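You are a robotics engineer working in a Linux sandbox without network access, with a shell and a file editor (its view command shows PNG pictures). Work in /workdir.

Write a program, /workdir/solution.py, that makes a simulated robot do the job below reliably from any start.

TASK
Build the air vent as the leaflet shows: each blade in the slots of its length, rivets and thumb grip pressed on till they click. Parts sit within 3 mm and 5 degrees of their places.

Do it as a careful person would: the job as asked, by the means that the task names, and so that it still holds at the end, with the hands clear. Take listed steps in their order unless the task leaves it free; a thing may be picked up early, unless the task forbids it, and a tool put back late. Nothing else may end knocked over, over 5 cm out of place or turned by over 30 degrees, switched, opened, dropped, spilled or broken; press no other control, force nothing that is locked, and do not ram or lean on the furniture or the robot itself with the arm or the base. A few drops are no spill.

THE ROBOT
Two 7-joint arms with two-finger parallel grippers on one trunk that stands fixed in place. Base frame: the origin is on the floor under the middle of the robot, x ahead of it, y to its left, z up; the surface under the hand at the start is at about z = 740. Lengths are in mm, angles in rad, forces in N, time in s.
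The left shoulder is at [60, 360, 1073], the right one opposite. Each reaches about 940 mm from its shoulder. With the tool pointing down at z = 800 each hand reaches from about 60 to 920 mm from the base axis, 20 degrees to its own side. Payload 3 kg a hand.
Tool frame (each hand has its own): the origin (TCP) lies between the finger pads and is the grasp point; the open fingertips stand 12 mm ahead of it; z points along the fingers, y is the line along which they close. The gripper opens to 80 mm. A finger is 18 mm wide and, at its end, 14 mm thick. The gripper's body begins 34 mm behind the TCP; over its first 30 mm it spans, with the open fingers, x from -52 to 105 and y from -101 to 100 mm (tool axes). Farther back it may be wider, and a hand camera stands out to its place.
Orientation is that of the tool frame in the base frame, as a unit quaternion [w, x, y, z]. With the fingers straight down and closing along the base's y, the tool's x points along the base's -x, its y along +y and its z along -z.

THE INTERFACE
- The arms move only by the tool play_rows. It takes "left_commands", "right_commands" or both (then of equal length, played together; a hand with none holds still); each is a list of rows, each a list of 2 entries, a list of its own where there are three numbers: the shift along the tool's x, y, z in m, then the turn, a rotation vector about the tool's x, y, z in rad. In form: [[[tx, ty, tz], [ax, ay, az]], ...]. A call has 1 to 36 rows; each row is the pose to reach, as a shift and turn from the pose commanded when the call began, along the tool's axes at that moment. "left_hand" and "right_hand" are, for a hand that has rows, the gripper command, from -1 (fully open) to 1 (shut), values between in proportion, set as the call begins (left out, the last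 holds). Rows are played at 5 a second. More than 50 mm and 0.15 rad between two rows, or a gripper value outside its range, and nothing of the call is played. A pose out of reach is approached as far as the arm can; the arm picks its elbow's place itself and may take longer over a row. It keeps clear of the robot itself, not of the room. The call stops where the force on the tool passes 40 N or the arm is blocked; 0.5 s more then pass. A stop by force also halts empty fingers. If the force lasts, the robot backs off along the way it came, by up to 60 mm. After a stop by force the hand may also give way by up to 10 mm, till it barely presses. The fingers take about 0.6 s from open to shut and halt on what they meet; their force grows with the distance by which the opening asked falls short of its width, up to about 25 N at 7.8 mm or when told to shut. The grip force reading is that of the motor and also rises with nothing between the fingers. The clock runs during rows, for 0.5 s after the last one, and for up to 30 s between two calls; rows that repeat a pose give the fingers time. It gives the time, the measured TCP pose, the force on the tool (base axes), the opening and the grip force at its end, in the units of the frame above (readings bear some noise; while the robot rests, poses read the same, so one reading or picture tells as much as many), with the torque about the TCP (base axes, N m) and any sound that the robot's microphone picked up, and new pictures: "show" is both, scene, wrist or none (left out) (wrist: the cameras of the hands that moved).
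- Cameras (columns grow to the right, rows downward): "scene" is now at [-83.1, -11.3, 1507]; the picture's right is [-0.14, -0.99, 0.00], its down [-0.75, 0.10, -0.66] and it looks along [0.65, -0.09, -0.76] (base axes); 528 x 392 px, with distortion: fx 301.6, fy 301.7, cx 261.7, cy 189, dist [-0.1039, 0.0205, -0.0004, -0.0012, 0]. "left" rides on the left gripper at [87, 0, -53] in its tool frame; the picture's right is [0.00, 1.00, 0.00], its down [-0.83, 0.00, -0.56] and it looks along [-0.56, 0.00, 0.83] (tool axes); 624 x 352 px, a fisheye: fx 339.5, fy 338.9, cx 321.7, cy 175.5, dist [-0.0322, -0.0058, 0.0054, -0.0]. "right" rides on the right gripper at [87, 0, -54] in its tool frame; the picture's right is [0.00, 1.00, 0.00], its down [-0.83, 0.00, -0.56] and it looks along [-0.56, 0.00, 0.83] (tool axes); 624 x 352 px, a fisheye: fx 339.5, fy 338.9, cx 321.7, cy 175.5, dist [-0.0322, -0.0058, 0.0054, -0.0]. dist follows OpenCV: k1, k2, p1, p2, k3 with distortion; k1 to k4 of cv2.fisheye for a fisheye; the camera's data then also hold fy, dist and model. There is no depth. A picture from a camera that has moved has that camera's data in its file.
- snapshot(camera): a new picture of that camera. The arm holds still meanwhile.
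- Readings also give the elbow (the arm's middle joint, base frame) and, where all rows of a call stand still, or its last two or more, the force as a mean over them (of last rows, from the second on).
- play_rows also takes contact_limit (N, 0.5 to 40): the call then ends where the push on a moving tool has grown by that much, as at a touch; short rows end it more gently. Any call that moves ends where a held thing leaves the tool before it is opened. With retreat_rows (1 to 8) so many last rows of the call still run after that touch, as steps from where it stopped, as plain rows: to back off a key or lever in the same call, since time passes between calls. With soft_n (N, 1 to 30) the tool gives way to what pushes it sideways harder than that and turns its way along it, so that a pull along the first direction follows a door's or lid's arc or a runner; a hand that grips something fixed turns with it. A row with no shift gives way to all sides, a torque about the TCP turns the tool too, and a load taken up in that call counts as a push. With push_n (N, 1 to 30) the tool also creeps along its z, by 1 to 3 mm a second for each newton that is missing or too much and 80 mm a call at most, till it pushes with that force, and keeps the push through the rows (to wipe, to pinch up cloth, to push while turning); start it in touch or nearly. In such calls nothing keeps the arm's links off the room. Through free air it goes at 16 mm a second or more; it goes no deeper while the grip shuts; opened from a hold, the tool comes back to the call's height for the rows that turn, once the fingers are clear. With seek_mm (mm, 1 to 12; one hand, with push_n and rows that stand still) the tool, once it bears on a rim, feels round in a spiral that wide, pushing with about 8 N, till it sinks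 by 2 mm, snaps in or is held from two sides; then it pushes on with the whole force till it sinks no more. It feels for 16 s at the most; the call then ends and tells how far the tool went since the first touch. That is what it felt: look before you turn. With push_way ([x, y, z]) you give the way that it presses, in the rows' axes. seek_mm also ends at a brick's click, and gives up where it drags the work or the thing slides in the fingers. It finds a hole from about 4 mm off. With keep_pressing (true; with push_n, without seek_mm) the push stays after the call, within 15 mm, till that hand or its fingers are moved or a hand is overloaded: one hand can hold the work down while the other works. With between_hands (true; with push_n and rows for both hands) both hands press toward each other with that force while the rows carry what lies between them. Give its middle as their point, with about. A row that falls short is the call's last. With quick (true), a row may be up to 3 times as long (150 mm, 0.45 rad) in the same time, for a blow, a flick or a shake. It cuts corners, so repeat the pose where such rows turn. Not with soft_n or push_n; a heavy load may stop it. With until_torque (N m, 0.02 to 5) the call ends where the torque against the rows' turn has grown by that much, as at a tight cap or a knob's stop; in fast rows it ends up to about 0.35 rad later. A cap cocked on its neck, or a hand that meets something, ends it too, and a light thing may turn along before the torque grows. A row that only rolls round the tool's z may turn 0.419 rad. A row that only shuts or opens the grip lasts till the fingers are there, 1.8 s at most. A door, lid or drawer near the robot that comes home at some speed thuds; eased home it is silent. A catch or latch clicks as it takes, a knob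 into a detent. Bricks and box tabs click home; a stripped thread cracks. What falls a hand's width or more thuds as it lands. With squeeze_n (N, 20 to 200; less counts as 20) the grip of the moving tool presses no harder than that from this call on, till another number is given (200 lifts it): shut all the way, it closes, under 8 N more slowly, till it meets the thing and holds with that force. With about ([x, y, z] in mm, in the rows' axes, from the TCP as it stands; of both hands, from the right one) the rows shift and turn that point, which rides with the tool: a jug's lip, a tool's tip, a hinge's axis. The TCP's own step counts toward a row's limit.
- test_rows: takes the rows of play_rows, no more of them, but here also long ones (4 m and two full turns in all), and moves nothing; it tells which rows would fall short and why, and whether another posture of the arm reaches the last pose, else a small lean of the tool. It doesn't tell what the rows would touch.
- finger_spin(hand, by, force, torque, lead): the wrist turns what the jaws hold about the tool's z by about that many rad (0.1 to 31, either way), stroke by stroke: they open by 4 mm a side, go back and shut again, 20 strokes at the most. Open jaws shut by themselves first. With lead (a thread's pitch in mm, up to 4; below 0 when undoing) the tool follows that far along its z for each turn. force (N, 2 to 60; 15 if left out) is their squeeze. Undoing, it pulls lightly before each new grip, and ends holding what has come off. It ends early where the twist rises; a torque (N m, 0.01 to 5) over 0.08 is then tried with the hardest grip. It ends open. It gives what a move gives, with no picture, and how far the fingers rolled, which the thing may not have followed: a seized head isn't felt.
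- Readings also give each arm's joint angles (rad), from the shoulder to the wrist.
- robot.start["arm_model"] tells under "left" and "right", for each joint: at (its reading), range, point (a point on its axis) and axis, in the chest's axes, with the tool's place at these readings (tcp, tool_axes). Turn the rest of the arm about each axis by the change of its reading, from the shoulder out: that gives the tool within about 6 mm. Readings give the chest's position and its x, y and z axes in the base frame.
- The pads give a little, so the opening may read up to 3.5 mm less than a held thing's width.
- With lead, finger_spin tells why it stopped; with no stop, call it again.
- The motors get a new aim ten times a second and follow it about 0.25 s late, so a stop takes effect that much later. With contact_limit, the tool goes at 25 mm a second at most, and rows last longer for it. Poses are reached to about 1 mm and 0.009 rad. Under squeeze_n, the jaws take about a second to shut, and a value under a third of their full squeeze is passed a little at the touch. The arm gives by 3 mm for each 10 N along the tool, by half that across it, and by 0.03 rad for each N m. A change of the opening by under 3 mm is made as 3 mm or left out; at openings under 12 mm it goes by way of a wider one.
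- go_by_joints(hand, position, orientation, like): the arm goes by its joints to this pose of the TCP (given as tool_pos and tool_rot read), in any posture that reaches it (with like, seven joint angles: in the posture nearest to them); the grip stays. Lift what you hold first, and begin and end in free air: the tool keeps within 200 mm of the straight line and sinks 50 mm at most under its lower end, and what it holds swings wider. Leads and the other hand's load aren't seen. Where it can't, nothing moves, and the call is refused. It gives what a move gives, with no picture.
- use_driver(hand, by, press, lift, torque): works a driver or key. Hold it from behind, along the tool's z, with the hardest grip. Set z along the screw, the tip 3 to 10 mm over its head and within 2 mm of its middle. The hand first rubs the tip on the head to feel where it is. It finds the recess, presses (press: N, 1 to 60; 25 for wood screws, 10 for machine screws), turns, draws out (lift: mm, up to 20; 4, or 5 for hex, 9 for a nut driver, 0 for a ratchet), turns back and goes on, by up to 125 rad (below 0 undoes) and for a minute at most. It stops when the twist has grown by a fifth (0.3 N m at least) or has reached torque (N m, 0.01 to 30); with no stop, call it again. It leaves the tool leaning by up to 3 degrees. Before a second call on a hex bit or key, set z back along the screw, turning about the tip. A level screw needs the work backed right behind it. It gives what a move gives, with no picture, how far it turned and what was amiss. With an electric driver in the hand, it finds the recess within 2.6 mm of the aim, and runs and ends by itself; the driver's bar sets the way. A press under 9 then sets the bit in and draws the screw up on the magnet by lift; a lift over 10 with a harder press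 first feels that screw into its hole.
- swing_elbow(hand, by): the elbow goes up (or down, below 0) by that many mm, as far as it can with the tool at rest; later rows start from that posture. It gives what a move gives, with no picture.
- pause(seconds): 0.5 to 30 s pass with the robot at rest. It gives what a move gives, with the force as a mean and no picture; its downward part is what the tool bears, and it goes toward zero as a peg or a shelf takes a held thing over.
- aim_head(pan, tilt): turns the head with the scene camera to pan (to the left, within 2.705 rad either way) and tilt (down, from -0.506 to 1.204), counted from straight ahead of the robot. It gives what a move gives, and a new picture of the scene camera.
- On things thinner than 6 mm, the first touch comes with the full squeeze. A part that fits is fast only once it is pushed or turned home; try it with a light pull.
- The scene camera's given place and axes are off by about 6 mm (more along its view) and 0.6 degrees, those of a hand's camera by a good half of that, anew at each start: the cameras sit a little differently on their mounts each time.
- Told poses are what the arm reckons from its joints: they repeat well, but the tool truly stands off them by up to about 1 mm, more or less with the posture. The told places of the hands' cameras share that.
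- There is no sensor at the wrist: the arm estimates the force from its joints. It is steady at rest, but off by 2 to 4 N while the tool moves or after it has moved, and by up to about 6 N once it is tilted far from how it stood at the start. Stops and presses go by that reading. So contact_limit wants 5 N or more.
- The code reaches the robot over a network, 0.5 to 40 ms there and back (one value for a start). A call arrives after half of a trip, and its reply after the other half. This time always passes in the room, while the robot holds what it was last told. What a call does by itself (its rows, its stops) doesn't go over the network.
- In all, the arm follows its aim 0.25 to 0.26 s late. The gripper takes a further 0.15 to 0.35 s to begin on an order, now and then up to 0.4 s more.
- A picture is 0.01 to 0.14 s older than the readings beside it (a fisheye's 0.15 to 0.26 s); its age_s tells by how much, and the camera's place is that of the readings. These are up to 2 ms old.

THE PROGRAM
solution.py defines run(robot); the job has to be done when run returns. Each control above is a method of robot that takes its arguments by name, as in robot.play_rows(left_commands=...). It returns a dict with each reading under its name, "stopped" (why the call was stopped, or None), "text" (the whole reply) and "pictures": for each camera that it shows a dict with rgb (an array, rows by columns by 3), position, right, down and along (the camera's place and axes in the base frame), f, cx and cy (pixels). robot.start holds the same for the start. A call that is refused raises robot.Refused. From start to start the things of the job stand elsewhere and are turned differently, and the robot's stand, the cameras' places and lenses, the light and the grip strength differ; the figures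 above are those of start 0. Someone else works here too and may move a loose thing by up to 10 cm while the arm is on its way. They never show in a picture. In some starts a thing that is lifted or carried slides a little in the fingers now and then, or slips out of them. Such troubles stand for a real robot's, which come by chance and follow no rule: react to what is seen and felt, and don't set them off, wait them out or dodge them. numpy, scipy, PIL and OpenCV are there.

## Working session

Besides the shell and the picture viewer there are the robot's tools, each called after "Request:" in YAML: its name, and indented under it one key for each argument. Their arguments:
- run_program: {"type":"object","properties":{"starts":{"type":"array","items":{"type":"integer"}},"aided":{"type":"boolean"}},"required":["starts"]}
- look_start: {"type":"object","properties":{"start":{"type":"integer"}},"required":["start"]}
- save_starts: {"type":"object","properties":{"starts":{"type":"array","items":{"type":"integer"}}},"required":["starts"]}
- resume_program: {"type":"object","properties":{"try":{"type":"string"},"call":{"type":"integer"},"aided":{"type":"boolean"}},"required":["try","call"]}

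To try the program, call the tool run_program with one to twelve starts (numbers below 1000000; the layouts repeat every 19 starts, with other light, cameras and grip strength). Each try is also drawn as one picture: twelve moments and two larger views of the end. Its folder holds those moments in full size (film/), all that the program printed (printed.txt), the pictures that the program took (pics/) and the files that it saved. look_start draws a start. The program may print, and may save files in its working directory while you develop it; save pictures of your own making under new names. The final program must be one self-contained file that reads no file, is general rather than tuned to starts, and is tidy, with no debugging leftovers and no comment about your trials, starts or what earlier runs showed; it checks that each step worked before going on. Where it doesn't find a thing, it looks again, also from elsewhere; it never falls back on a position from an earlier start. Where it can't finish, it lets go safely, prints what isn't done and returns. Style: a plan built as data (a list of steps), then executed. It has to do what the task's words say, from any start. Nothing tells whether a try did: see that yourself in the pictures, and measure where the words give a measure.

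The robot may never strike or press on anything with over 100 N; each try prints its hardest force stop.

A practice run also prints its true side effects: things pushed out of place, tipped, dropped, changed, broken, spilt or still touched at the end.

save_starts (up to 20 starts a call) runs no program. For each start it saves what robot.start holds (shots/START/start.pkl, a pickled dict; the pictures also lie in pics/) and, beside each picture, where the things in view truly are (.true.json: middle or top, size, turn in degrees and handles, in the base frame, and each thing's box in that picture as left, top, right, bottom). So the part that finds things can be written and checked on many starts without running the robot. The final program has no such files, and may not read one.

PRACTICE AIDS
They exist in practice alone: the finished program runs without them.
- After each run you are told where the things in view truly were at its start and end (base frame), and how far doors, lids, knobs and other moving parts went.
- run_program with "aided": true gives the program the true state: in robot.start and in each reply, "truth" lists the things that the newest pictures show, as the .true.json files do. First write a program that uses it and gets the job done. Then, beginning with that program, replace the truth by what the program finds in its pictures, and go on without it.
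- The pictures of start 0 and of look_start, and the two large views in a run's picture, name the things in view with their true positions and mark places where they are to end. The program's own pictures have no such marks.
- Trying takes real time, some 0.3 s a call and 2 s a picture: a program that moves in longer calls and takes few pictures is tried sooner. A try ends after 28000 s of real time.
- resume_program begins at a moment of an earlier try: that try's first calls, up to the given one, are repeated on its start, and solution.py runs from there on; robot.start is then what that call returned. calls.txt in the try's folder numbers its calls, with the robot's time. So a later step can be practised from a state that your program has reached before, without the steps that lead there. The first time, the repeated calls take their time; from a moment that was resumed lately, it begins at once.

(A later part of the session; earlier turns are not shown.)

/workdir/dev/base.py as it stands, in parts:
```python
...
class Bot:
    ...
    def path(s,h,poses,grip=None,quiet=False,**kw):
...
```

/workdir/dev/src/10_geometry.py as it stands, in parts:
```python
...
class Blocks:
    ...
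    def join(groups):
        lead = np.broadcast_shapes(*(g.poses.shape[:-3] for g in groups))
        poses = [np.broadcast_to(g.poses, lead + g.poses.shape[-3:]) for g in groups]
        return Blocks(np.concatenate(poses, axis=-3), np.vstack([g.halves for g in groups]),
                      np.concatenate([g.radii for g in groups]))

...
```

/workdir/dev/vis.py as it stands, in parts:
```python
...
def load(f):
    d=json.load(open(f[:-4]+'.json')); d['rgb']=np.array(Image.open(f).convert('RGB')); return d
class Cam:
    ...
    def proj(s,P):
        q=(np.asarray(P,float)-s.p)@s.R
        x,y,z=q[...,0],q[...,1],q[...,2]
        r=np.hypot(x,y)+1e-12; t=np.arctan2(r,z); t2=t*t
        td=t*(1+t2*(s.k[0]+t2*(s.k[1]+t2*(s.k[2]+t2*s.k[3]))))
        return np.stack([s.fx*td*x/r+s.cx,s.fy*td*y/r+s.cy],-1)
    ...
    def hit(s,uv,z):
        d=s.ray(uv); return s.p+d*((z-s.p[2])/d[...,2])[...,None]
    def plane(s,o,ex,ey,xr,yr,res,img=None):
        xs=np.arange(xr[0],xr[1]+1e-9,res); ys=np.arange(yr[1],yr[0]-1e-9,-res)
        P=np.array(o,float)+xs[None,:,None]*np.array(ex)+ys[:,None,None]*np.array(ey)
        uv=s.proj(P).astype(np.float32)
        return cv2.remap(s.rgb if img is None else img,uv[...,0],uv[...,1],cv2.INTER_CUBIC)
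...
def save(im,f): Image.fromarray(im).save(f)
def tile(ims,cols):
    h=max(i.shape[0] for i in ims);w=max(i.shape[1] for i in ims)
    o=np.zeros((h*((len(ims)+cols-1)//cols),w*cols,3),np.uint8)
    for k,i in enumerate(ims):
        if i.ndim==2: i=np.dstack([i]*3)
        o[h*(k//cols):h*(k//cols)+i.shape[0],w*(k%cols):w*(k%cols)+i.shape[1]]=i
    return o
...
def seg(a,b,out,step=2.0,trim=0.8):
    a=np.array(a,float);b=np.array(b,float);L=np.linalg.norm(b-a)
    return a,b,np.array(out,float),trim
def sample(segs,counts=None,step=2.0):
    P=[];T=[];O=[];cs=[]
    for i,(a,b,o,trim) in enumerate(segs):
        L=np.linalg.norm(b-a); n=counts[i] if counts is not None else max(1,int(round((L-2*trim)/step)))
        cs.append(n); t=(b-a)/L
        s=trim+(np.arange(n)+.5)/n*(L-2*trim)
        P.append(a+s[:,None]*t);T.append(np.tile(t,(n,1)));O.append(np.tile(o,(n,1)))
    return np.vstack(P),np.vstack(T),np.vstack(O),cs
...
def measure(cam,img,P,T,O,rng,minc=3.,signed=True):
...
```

View /workdir/pics/a.png

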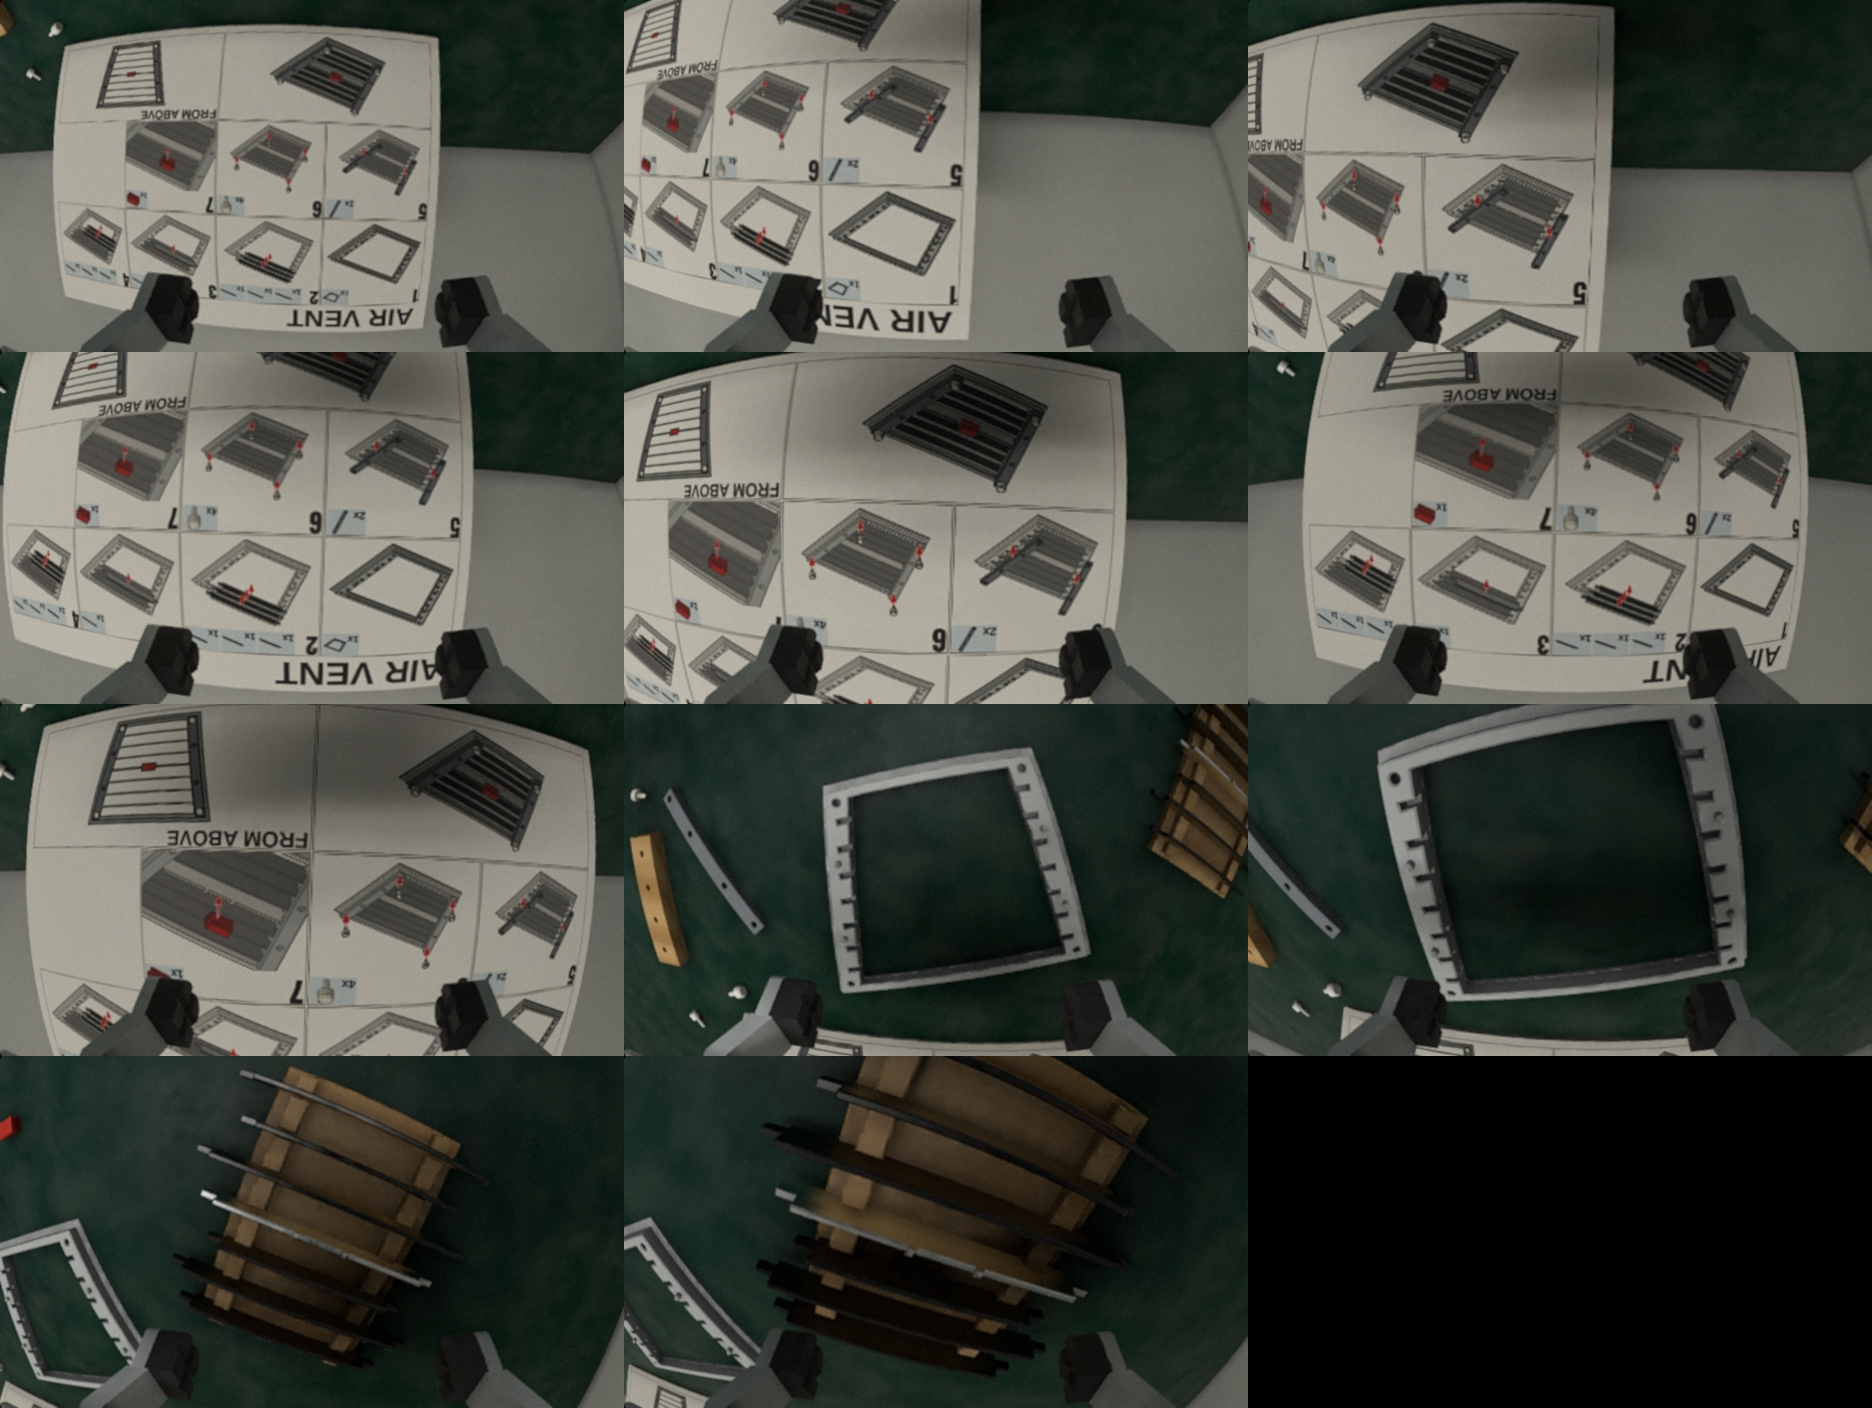

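View /workdir/pics/b.png

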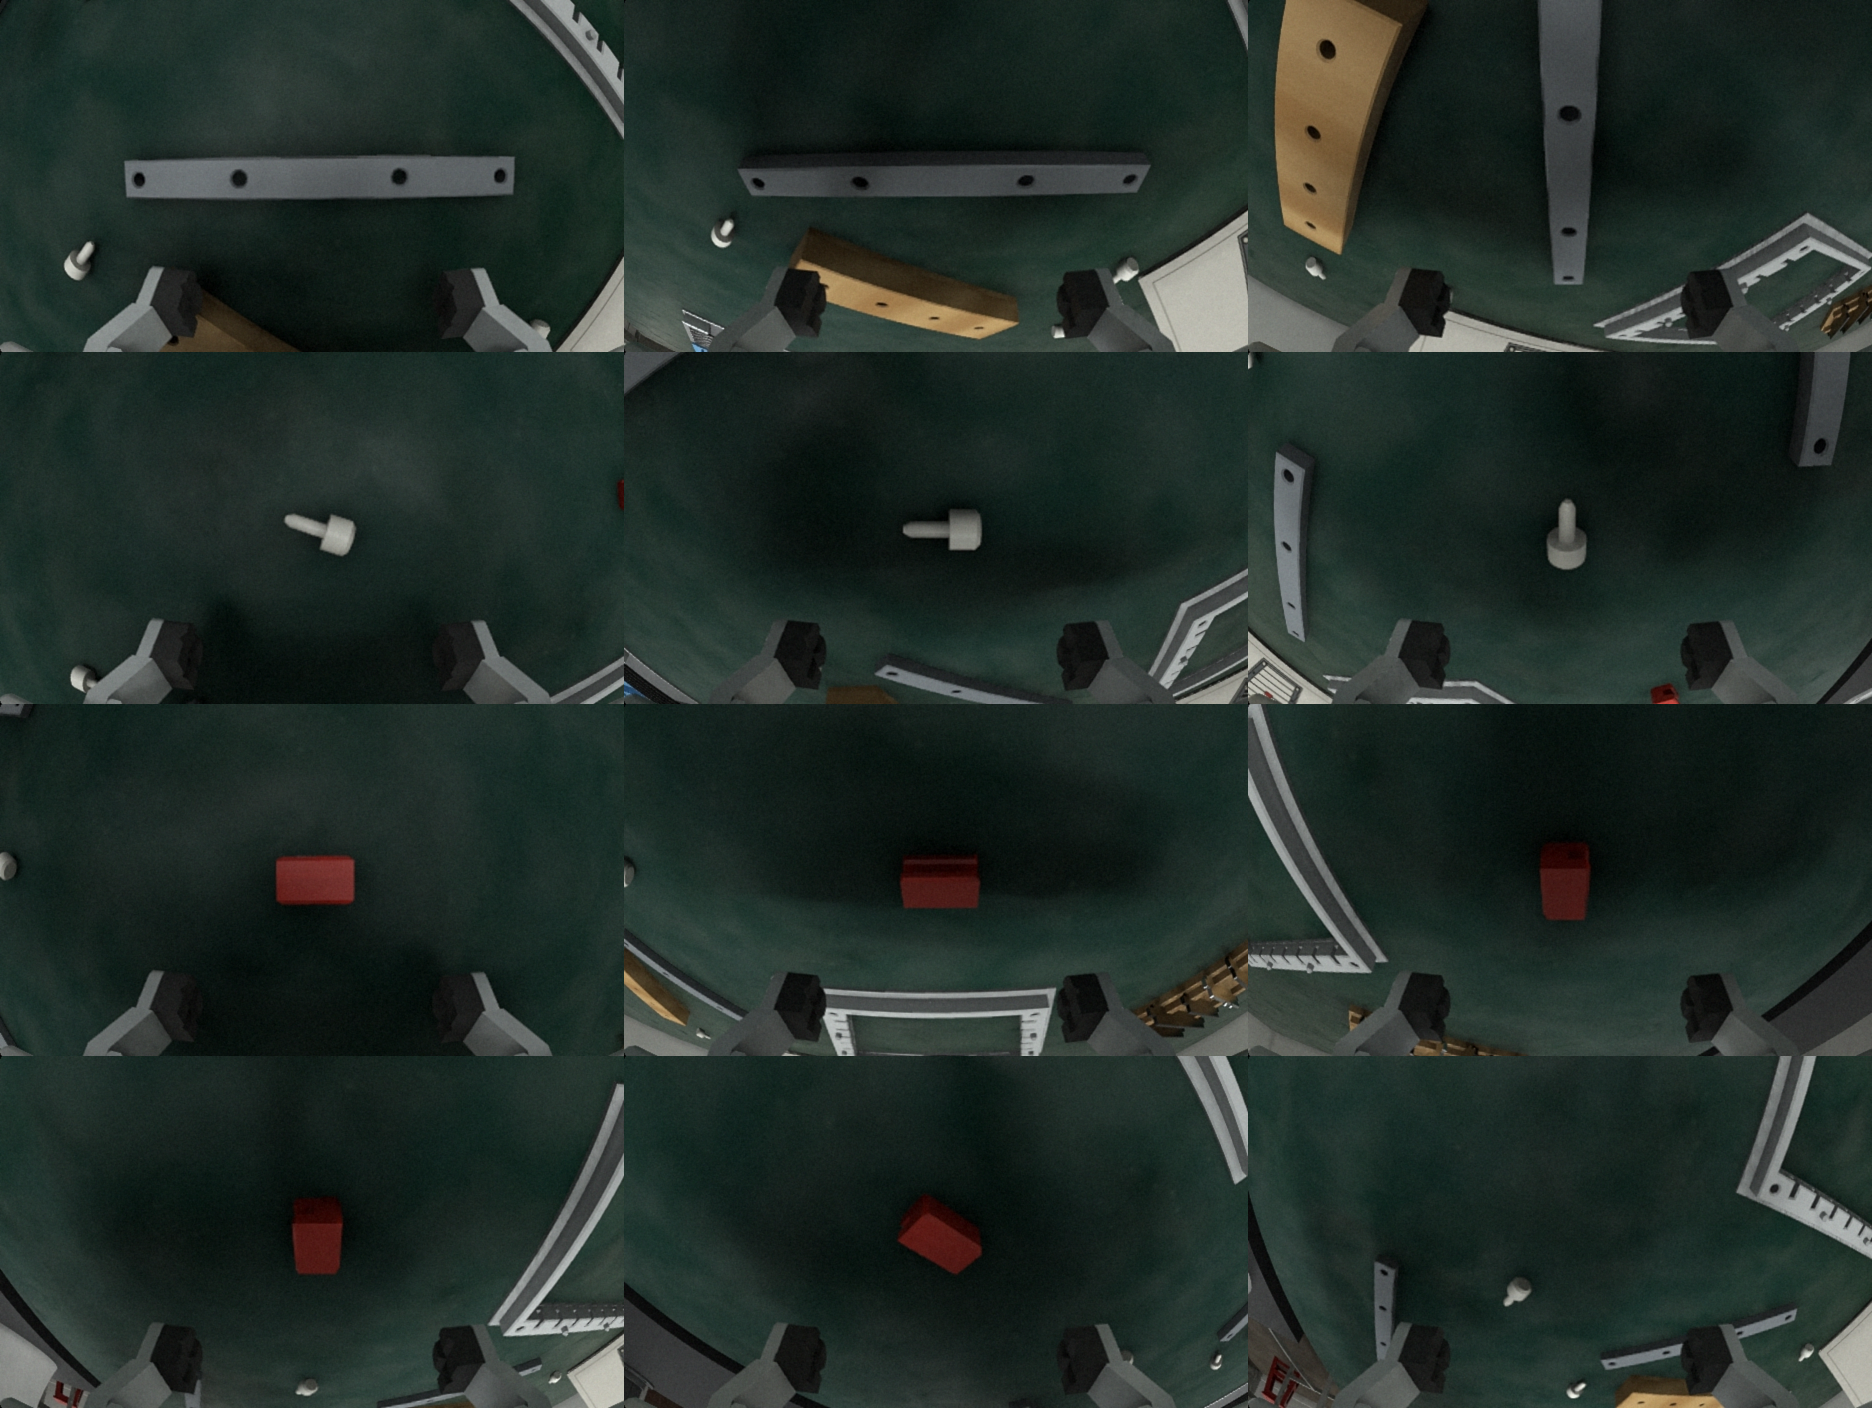

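```bash
cd /workdir && cat dump.py; python3 - <<'E'
import json,glob,numpy as np,cv2
L={}
ims=[]
for s in range(19):
    seen={}
    for f in glob.glob(f'shots/{s}/pics/*.true.json'):
        d=json.load(open(f))
        ts=d if isinstance(d,list) else d.get('things',d)
        for t in ts: seen[(t['name'],tuple(t['centre']))]=t
    L[s]=list(seen.values())
print(json.load(open('shots/0/pics/000_scene.true.json'))[:2] if isinstance(d,list) else d.keys())
import pickle; pickle.dump(L,open('dev/layouts.pkl','wb'))
for s,ts in L.items():
    o=[]
    for n,k in(('vent frame','F'),('blade rack','K'),('rivet stand','S'),('keeper rail','L'),('push rivet','r'),('red thumb grip','g')):
        o+=[f"{k}({t['centre'][0]:.0f},{t['centre'][1]:.0f},{t['yaw']:.0f})" for t in ts if t['name']==n]
    print(s,' '.join(o), set(t['name'] for t in ts)-{'vent frame','blade rack','rivet stand','keeper rail','push rivet','red thumb grip','black vent blade','silver vent blade'} or '')
E
```

```text
import json,sys,pickle
for s in range(19):
    T={}
    for c in ['scene','left','right']:
        for t in json.load(open(f'shots/{s}/pics/000_{c}.true.json'))['things']:
            T[(t['name'],tuple(t['centre']))]=t
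    st=pickle.load(open(f'shots/{s}/start.pkl','rb'))
    print('==',s,st['left_tool_pos'],st['right_tool_pos'],st['chest position'],st['head pan, tilt'])
    bl=[]
    for k,t in sorted(T.items()):
        if 'vent blade' in t['name']:
            bl.append((t['name'][0],t['size'][0],t['centre'][:2]));continue
        extra={a:b for a,b in t.items() if a not in('name','centre','size','yaw','tilt','box','foot_top_z')}
        print('  ',t['name'],[int(x) for x in t['centre']],[int(x) for x in t['size']],t['yaw'],t['tilt'],extra or '')
    print('   ',[(a,int(b)) for a,b,c in bl])
dict_keys(['time_s', 'things'])
0 F(598,-62,-80) K(506,199,-112) L(324,-350,171) L(578,-278,126) r(781,-373,31) r(506,-379,79) r(722,-284,-70) r(427,-264,-108) g(407,-90,100) 
1 F(494,15,-1) S(620,-320,-90) L(572,-134,-113) L(537,-249,-104) r(468,-376,-122) r(699,17,-139) r(689,-147,100) r(431,-164,-22) g(680,-216,-60) 
2 F(690,-69,-90) K(630,215,-89) L(562,-283,-176) L(629,-477,132) r(695,-233,98) r(934,-408,74) r(392,-261,39) r(559,-73,66) g(693,-289,40) 
3 F(418,68,-5) S(620,-270,-90) L(340,-249,-95) L(526,-108,79) r(623,34,-157) r(790,-227,80) r(671,-160,18) r(417,-161,38) g(571,-177,-45) 
4 F(577,116,142) K(559,382,-102) L(577,-102,-47) L(344,-100,-26) r(635,-293,-127) r(676,-82,162) r(519,-210,-71) r(780,-238,-111) g(458,-73,143) 
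5 F(580,20,-90) S(620,-270,-90) L(372,-48,-114) L(561,-166,81) r(639,-232,169) r(707,35,151) r(416,-227,-86) r(748,-237,44) g(469,-237,8) 
6 F(529,-41,2) K(599,209,-106) L(502,-254,-82) L(798,-328,8) r(445,-414,-54) r(400,-181,-154) r(686,-140,63) r(671,-214,-170) g(331,-255,168) 
7 F(461,-16,169) S(620,-370,-90) L(379,-172,-88) L(328,-338,46) r(636,-109,124) r(504,-189,-8) r(515,-242,-65) r(769,-337,11) g(610,-476,-127) 
8 F(605,-52,-96) K(643,229,-91) L(435,-100,145) L(360,-257,-61) r(629,-261,163) r(671,-439,-166) r(698,-398,27) r(764,-361,-145) g(529,-378,75) 
9 F(570,-4,152) K(599,250,-110) L(717,-202,-64) L(439,-221,44) r(697,-278,47) r(688,-399,19) r(851,-242,103) r(743,-55,50) g(917,-227,45) 
10 F(616,-72,-96) K(556,190,-60) L(628,-224,-86) L(543,-478,35) r(466,-154,-55) r(406,-164,84) r(764,-226,-98) r(489,-319,-128) g(625,-305,95) 
11 F(520,33,174) K(486,268,-91) L(391,-276,14) L(646,-169,-95) r(482,-387,5) r(706,30,-122) r(742,-309,45) r(659,-354,131) g(700,-25,-171) 
12 F(563,69,4) S(670,-270,-90) L(602,-98,-77) L(727,-11,-177) r(519,-266,113) r(555,-220,178) r(765,-143,-94) r(781,-385,154) g(727,-169,135) 
13 F(551,-84,176) S(620,-370,-90) L(660,-247,-108) L(406,-323,124) r(467,-239,-74) r(630,-489,-86) r(723,-330,19) r(713,-123,134) g(565,-475,55) 
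14 F(638,-21,6) S(720,-320,-90) L(616,-163,-94) L(841,-389,77) r(622,-254,94) r(528,-274,-120) r(627,-382,46) r(694,-267,32) g(739,-172,-83) 
15 F(497,53,162) S(670,-270,-90) L(374,-107,88) L(700,23,33) r(659,-202,-1) r(653,-336,-143) r(588,-204,145) r(583,-130,125) g(516,-130,7) 
16 F(595,-29,77) S(620,-320,-90) L(551,-191,-85) L(522,-458,177) r(443,35,-76) r(471,-285,-174) r(864,-198,-91) r(772,-367,-146) g(350,-193,175) 
17 F(556,-95,90) K(474,168,-83) L(422,-40,2) L(580,-250,-90) r(446,-263,-160) r(701,-256,179) r(700,-44,164) r(761,-328,132) g(450,-323,4) 
18 F(518,10,138) S(620,-220,-90) L(794,-263,-74) L(313,-229,130) r(497,-212,83) r(704,40,52) r(695,-8,-105) r(568,-343,180) g(479,-301,-46) 
```

```bash
cd /workdir && cat > dev/c1.py <<'E'
import sys,pickle; sys.path.insert(0,'/workdir/dev')
from vis import *
np.set_printoptions(suppress=True,linewidth=200,precision=2)
ims=[]
for s in range(0,19):
    st=pickle.load(open(f'shots/{s}/start.pkl','rb'))
    for h in('left','right'):
        d=st['pictures'][h]; c=Cam(d)
        im=c.plane([0,0,745],[0,-1,0],[1,0,0],(-500,700),(250,1050),3.0)
        a=c.plane([0,0,745],[0,-1,0],[1,0,0],(-500,500),(450,800),3.0).reshape(-1,3); a=a[a.sum(1)>0]
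        if s<19: print(s,h[0],np.median(a,0),np.percentile(d['rgb'][:200].reshape(-1,3),99,axis=0),end=' | ')
        if s<10: ims.append(im)
    print()
save(tile(ims,4),'pics/a.png')
E
python3 dev/c1.py
```

```text
0 l [22. 36. 28.] [144. 143. 140.] | 0 r [25. 42. 35.] [148. 145. 144.] | 
1 l [22. 37. 28.] [151. 149. 145.] | 1 r [25. 39. 31.] [149. 144. 140.] | 
2 l [41. 62. 52.] [214. 200. 198.] | 2 r [39. 60. 51.] [174. 171. 199.] | 
3 l [26. 40. 31.] [156. 155. 150.] | 3 r [32. 50. 40.] [179. 172. 157.] | 
4 l [22. 36. 28.] [137. 141. 137.] | 4 r [30. 49. 41.] [185. 186. 176.] | 
5 l [22. 38. 34.] [161. 163. 165.] | 5 r [19. 35. 32.] [123. 123. 133.] | 
6 l [27. 44. 34.] [182. 179. 169.] | 6 r [36. 51. 39.] [194. 178. 165.] | 
7 l [27. 44. 36.] [161. 165. 167.] | 7 r [26. 43. 35.] [154. 151. 151.] | 
8 l [30. 47. 37.] [192. 189. 177.] | 8 r [27. 43. 34.] [158. 151. 147.] | 
9 l [40. 67. 57.] [215. 227. 231.] | 9 r [37. 56. 48.] [191. 191. 190.] | 
10 l [23. 38. 31.] [166. 164. 161.] | 10 r [26. 42. 34.] [157. 153. 153.] | 
11 l [21. 36. 29.] [168. 164. 158.] | 11 r [26. 44. 35.] [163. 161. 154.] | 
12 l [28. 42. 34.] [151.   150.   148.01] | 12 r [25. 42. 36.] [146. 151. 150.] | 
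13 l [27. 46. 39.] [190. 196. 204.] | 13 r [21. 35. 31.] [129. 133. 138.] | 
14 l [25. 39. 33.] [150. 150. 150.] | 14 r [34. 55. 48.] [186. 186. 195.] | 
15 l [26. 41. 35.] [158. 161. 164.] | 15 r [30. 49. 43.] [168. 164. 167.] | 
16 l [25. 42. 37.] [178. 180. 181.] | 16 r [24. 41. 37.] [144. 147. 152.] | 
17 l [39. 60. 50.] [199. 205. 207.] | 17 r [39. 58. 47.] [232. 222. 212.] | 
18 l [24. 37. 30.] [154. 151. 150.] | 18 r [31. 51. 44.] [191. 194. 193.] | 
```

View /workdir/pics/a.png

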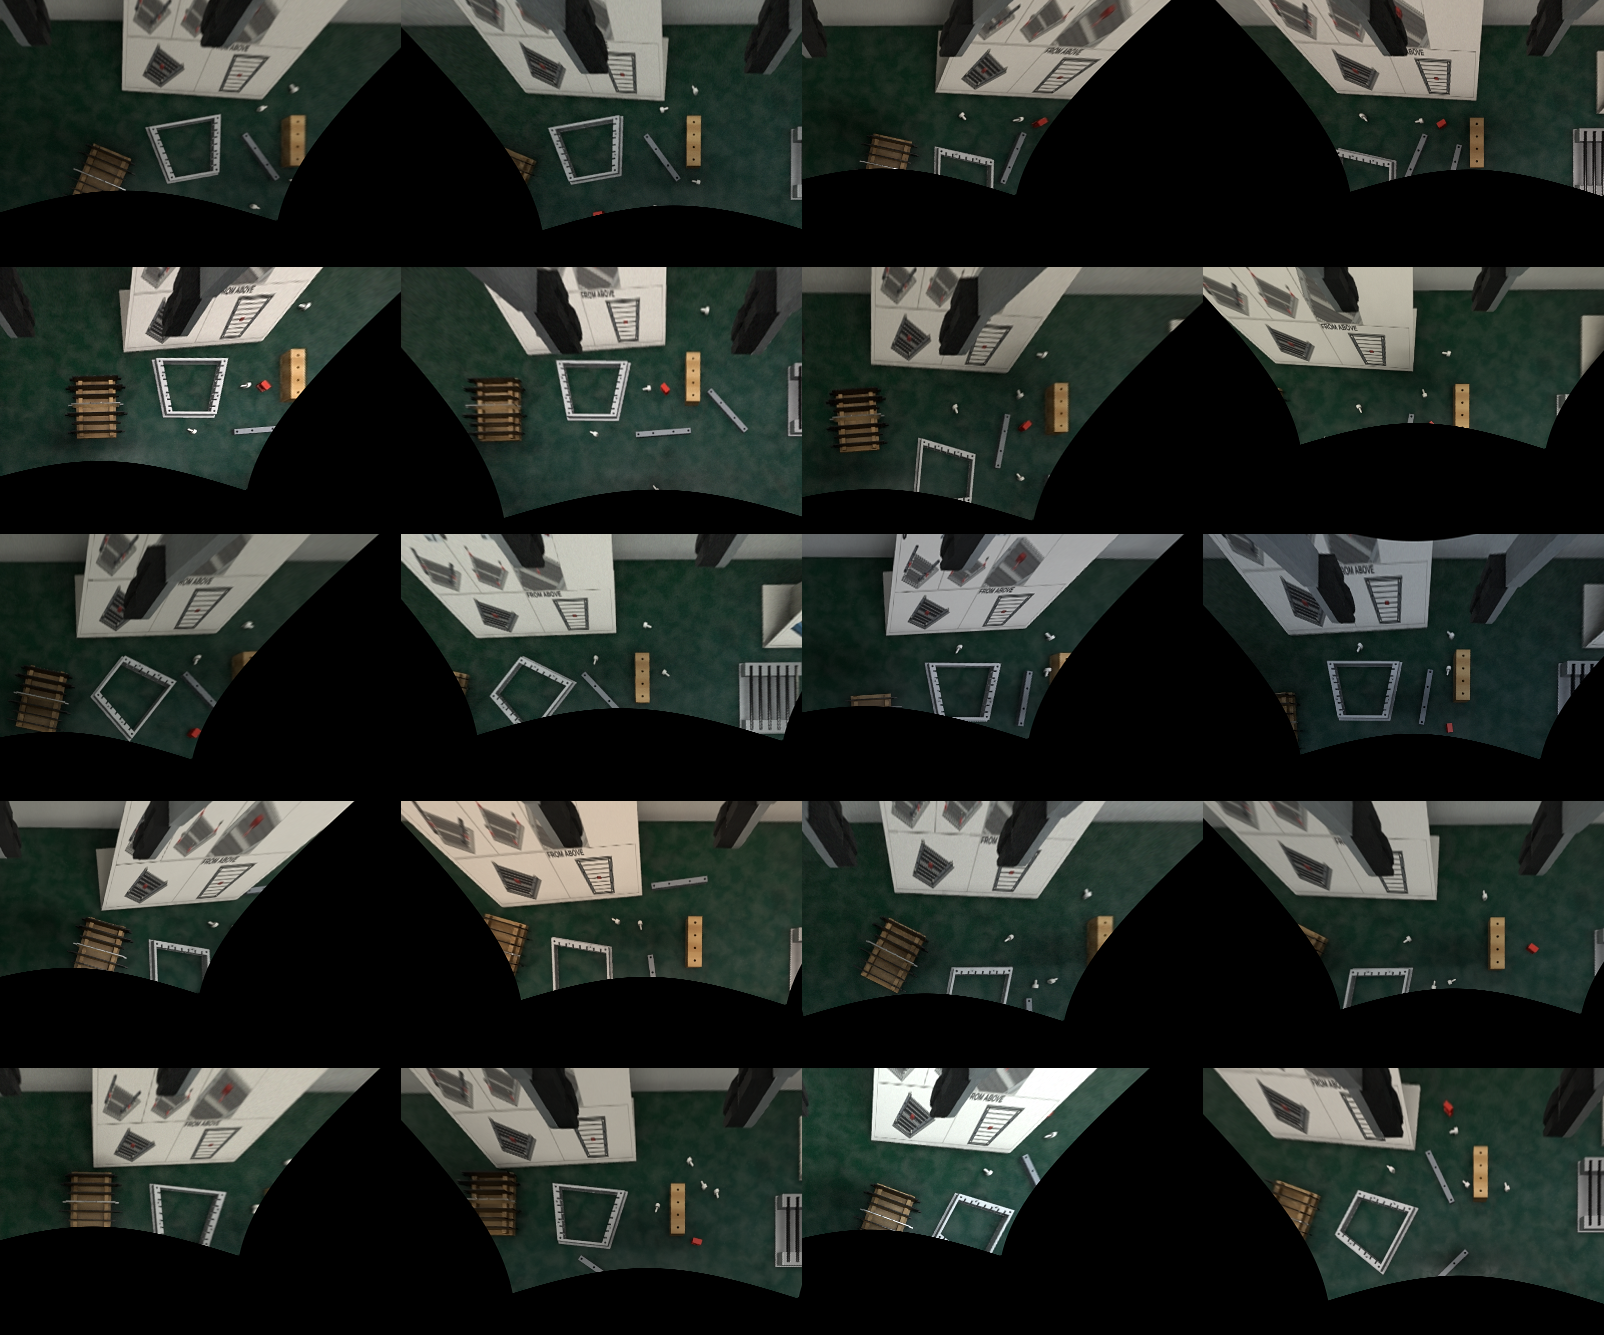

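```bash
cd /workdir && cat > dev/c2.py <<'E'
import sys,pickle; sys.path.insert(0,'/workdir/dev')
from vis import *
np.set_printoptions(suppress=True,linewidth=200,precision=2)
def model(x):
    cx,cy,yaw,lean,w,h,z0=x
    R=Rot.from_rotvec([0,0,yaw]).as_matrix(); up=R@[np.sin(lean),0,np.cos(lean)]; e=R@[0,1,0]; o=np.array([cx,cy,z0])
    return [seg(o-w*e,o+w*e,-up,trim=5),seg(o-w*e,o-w*e+h*up,-e,trim=5),seg(o+w*e,o+w*e+h*up,e,trim=5),seg(o-w*e+h*up,o+w*e+h*up,up,trim=5)]
fs=sorted(glob.glob('runs/003_start0/pics/*left.png'))[1:8]
D=[load(f) for f in fs]; C=[Cam(d) for d in D]; G=[gaussian_filter(d['rgb'].astype(float).mean(2),0.8) for d in D]
c=C[0]; a=c.hit([66,45],742); b=c.hit([438,38],742); print(a,b)
x=np.r_[(a+b)[:2]/2,np.arctan2(*(b-a)[1::-1])-np.pi/2,0.4,np.linalg.norm(a-b)/2,290,742]
r=lambda y:(c.proj(np.array([model(np.r_[x[:3],y[0],x[4],y[1],742])[3][k] for k in(0,1)]))-[[66,297],[422,327]]).ravel()
o=least_squares(r,[0.4,290]); x[3],x[5]=o.x; print(x,o.fun)
cnt=sample(model(x),step=5)[3]
for rng in(8,5,3,2,2):
    P,T,O,_=sample(model(x),cnt); M=[measure(c,g,P,T,O,rng,5) for c,g in zip(C,G)]
    o=least_squares(lambda y:np.concatenate([((c.proj(sample(model(y),cnt)[0][ok])-q[ok])*n[ok]).sum(1) for c,(q,n,ok,_) in zip(C,M)]),x,loss='cauchy',f_scale=.5); x=o.x; print(x,np.degrees(x[2:4]),np.median(abs(o.fun)))
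ims=[]
for s in (2,6,9,14):
    st=pickle.load(open(f'shots/{s}/start.pkl','rb'))
    for h in('left','right'):
        c=Cam(st['pictures'][h]); ims.append(c.rgb[::-1,::-1].copy())
save(tile(ims,2),'pics/a.png')
E
python3 dev/c2.py
```

```text
[ 754.31 -284.94  742.  ] [781.73 139.59 742.  ]
[768.02 -72.68  -0.06   0.52 212.71 306.81 742.  ] [ 0.52  0.25  0.82 -0.2 ]
[762.45 -72.16  -0.06   0.52 208.25 299.43 748.83] [-3.53 29.99] 0.38717227372996765
[762.47 -72.09  -0.06   0.52 208.2  299.36 748.86] [-3.55 29.96] 0.3847592065248592
[762.47 -72.1   -0.06   0.52 208.21 299.37 748.86] [-3.54 29.96] 0.3810092378185466
[762.47 -72.1   -0.06   0.52 208.21 299.38 748.86] [-3.54 29.96] 0.3799933181126386
[762.47 -72.1   -0.06   0.52 208.21 299.38 748.86] [-3.54 29.96] 0.3799550485934424
```

View /workdir/pics/a.png

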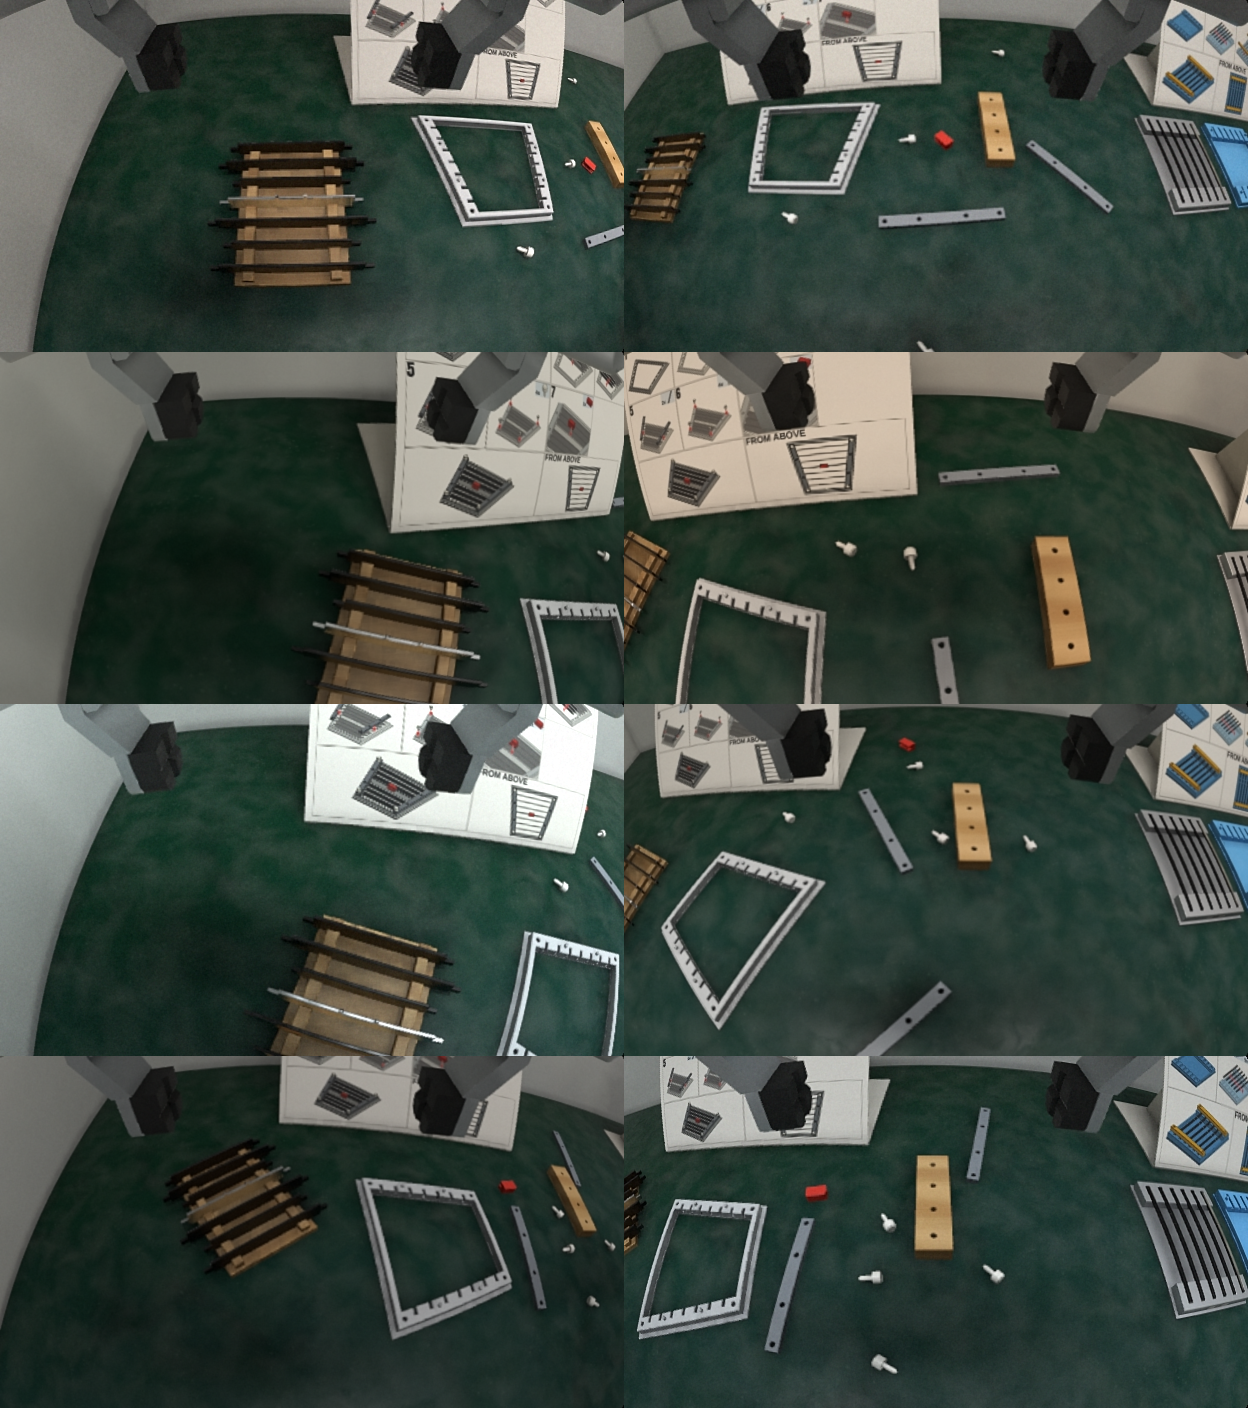

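```bash
cd /workdir && df -h . | tail -1 && head -30 runs/008_start0/calls.txt | cut -c1-220 && cat runs/008_start0/printed.txt | cut -c1-400 | head -30; cat runs/004_start0/pics/004_right.json; python3 -c "
import pickle; s=pickle.load(open('shots/0/start.pkl','rb')); print(s.keys()); print({k:v for k,v in s['pictures']['left'].items() if k!='rgb'}); print(s['arm_model']['left'])"; python3 -V; python3 -c "import cv2,scipy,numpy;print(cv2.__version__,scipy.__version__,numpy.__version__)"
```

```text
/dev/vda        252G  1.6G   80G   2% /
1 2.0 s go_by_joints
2 4.7 s go_by_joints
3 9.8 s go_by_joints
4 13.6 s go_by_joints
5 17.0 s go_by_joints
6 19.6 s go_by_joints
7 25.9 s go_by_joints
8 29.4 s go_by_joints
9 33.7 s go_by_joints
10 35.4 s go_by_joints
11 36.7 s play_rows
12 38.9 s play_rows
13 40.5 s pause
14 42.6 s play_rows
15 44.7 s play_rows
16 45.5 s play_rows
17 46.6 s play_rows
18 52.5 s play_rows
left 2.0 room [0.29] [-0.31 -0.49  0.2   2.75  0.12  0.88 -0.21] dq [ 0. -0. -0.  0. -0. -0.  0.] [ 0.2  0.1  0.  -2.  -2.  -2. ] []
right 4.7 room [-1.] [ 0.06  0.14  0.21  2.89  0.35 -0.58 -0.1 ] dq [ 1.05  0.07 -1.14  0.02 -0.35 -0.    0.36] [-0.181 -0.2   -0.37  -0.686  2.116 -1.878] []
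right 9.8 room [0.] [-1.57 -0.6   1.68  2.86 -0.56 -0.57 -2.07] dq [-0.   -0.01 -0.   -0.   -0.02 -0.    0.01] [ 0.151 -0.028  0.128  2.016 -1.85  -4.464] []
right 13.6 room [0.1] [ 0.27 -0.25  0.27  2.94  0.15  0.44 -1.17] dq [ 0.01 -0.   -0.02  0.   -0.   -0.    0.  ] [-0.2   -0.2   -0.3    1.412 -4.241  0.617] []
right 17.0 room [0.71] [ 0.73  0.92  0.16  1.26 -0.71  1.83 -0.55] dq [ 0.02 -0.   -0.04  0.01  0.02 -0.02 -0.01] [-0.505  0.1    0.324  3.83   0.047 -0.315] []
right 19.6 room [0.32] [-0.15  1.08  0.16  0.87 -0.15  1.2   1.17] dq [ 0.18 -0.03  0.01  0.08 -0.12  0.13 -0.35] [ 130.761    6.418   17.2    204.938  -17.112 -581.176] ['stops so far: 1, the hardest at 214 N', 'stopped (right hand): the force on the tool passed its limit at 214 N (the readings are from after the stop); the commanded pose is now the measured one']
right 25.9 room [0.31] [-0.16  0.06  0.29  2.59 -0.03  0.5  -3.34] dq [-0.07  0.    0.07  0.   -0.01  0.    0.01] [-0.515  0.234  0.3   -1.612 -2.325  0.489] ['stops so far: 1, the hardest at 214 N']
right 29.4 room [0.35] [ 0.24  1.11  0.18  0.9  -0.37  0.9  -2.5 ] dq [ 0.01 -0.01 -0.03  0.01  0.03 -0.02 -0.  ] [ 0.724 -0.933 -1.765  3.625  7.629  0.705] ['stops so far: 1, the hardest at 214 N']
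right 33.7 room [0.45] [-0.1   0.06  0.23  2.59 -0.03  0.5   0.15] dq [ 0.04 -0.   -0.04  0.    0.01 -0.   -0.01] [-0.4 -0.2 -0.4 -4.   0.   0. ] ['stops so far: 1, the hardest at 214 N']
right 35.4 room [0.16] [ 0.35  0.13  0.25  2.88 -0.23  0.14  0.82] dq [-0.04  0.    0.03 -0.   -0.05  0.    0.05] [ 0.6  0.1  0.1  4.  -2.   4. ] ['stops so far: 1, the hardest at 214 N']
[329.5, -149.4, 752.4] [-1.8, 0.0, 3.0] : [-0.14, 0.857]
stops so far: 2, the hardest at 214 N
stopped in row 9 (right hand): the force on the tool passed its limit at 41 N (the readings are from after the stop); the commanded pose is now the measured one
[329.7, -149.5, 752.4] [-1.0, -0.3, 0.6]
[329.6, -149.4, 752.4] [-3.2, -1.2, 9.8] : [-0.14, 0.857]
stops so far: 2, the hardest at 214 N
[329.6, -149.4, 752.4] [-5.8, -3.6, 25.2] : [-0.14, 0.857]
stops so far: 2, the hardest at 214 N
[330.1, -149.5, 765.0] [0.9, 0.6, -0.2]
[377.6, -1094.1, 883.0] : [-0.14, 0.857]
stops so far: 2, the hardest at 214 N
{"position": [566.5, -62.4, 967.1], "right": [-0.0023, 1.0, 0.0006], "down": [0.9897, 0.0022, 0.143], "along": [0.143, 0.0009, -0.9897], "f": 339.5, "cx": 321.7, "cy": 175.5, "fy": 338.9, "dist": [-0.0322, -0.0058, 0.0054, -0.0], "model": "fisheye", "age_s": 0.21}dict_keys(['stopped', 'text', 'time_s', 'left_tool_pos', 'left_tool_rot', 'left_ft_force', 'left_torque', 'left_width', 'left_gripper_force', 'left_joint angles', 'left_elbow', 'right_tool_pos', 'right_tool_rot', 'right_ft_force', 'right_torque', 'right_width', 'right_gripper_force', 'right_joint angles', 'right_elbow', 'chest position', 'chest axes', 'head pan, tilt', 'pictures', 'arm_model'])
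{'position': array([ 453.8,  132.9, 1095.4]), 'right': array([-3.1e-03,  1.0e+00, -7.0e-04]), 'down': array([0.8259, 0.0029, 0.5638]), 'along': array([ 0.5638,  0.0012, -0.8259]), 'f': 339.5, 'cx': 321.7, 'cy': 175.5, 'fy': 338.9, 'dist': array([-0.0322, -0.0058,  0.0054, -0.    ]), 'model': 'fisheye', 'age_s': 0.165}
{'at': [0.35046, -0.02182, 0.09023, 2.17206, 0.00227, 0.99047, 0.44104], 'range': [[-2.86234, 2.86234], [-1.72788, 1.72788], [-2.86234, 2.86234], [0.10472, 3.03687], [-2.86234, 2.86234], [-0.57596, 3.12414], [-3.64774, 2.07694]], 'point': [[60.0, 360.0, 0.0], [60.0, 360.0, 0.0], [53.5, 362.4, 315.9], [128.1, 327.2, 317.7], [459.7, 171.1, 176.5], [459.7, 171.1, 176.5], [539.4, 133.6, 69.6]], 'axis': [[0.0, 0.0, -1.0], [0.3433, 0.9392, 0.0], [0.0205, -0.0075, -0.9998], [0.4265, 0.9045, 0.002], [-0.7573, 0.3559, 0.5476], [0.4254, 0.905, 0.0], [-0.0007, 0.0003, 1.0]], 'slides': [False, False, False, False, False, False, False], 'tcp': [539.5, 133.6, -30.4], 'tool_axes': [[-1.0, -0.0017, -0.0007], [-0.0017, 1.0, -0.0003], [0.0007, -0.0003, -1.0]]}
Python 3.13.15
4.12.0 1.16.1 2.3.5
```

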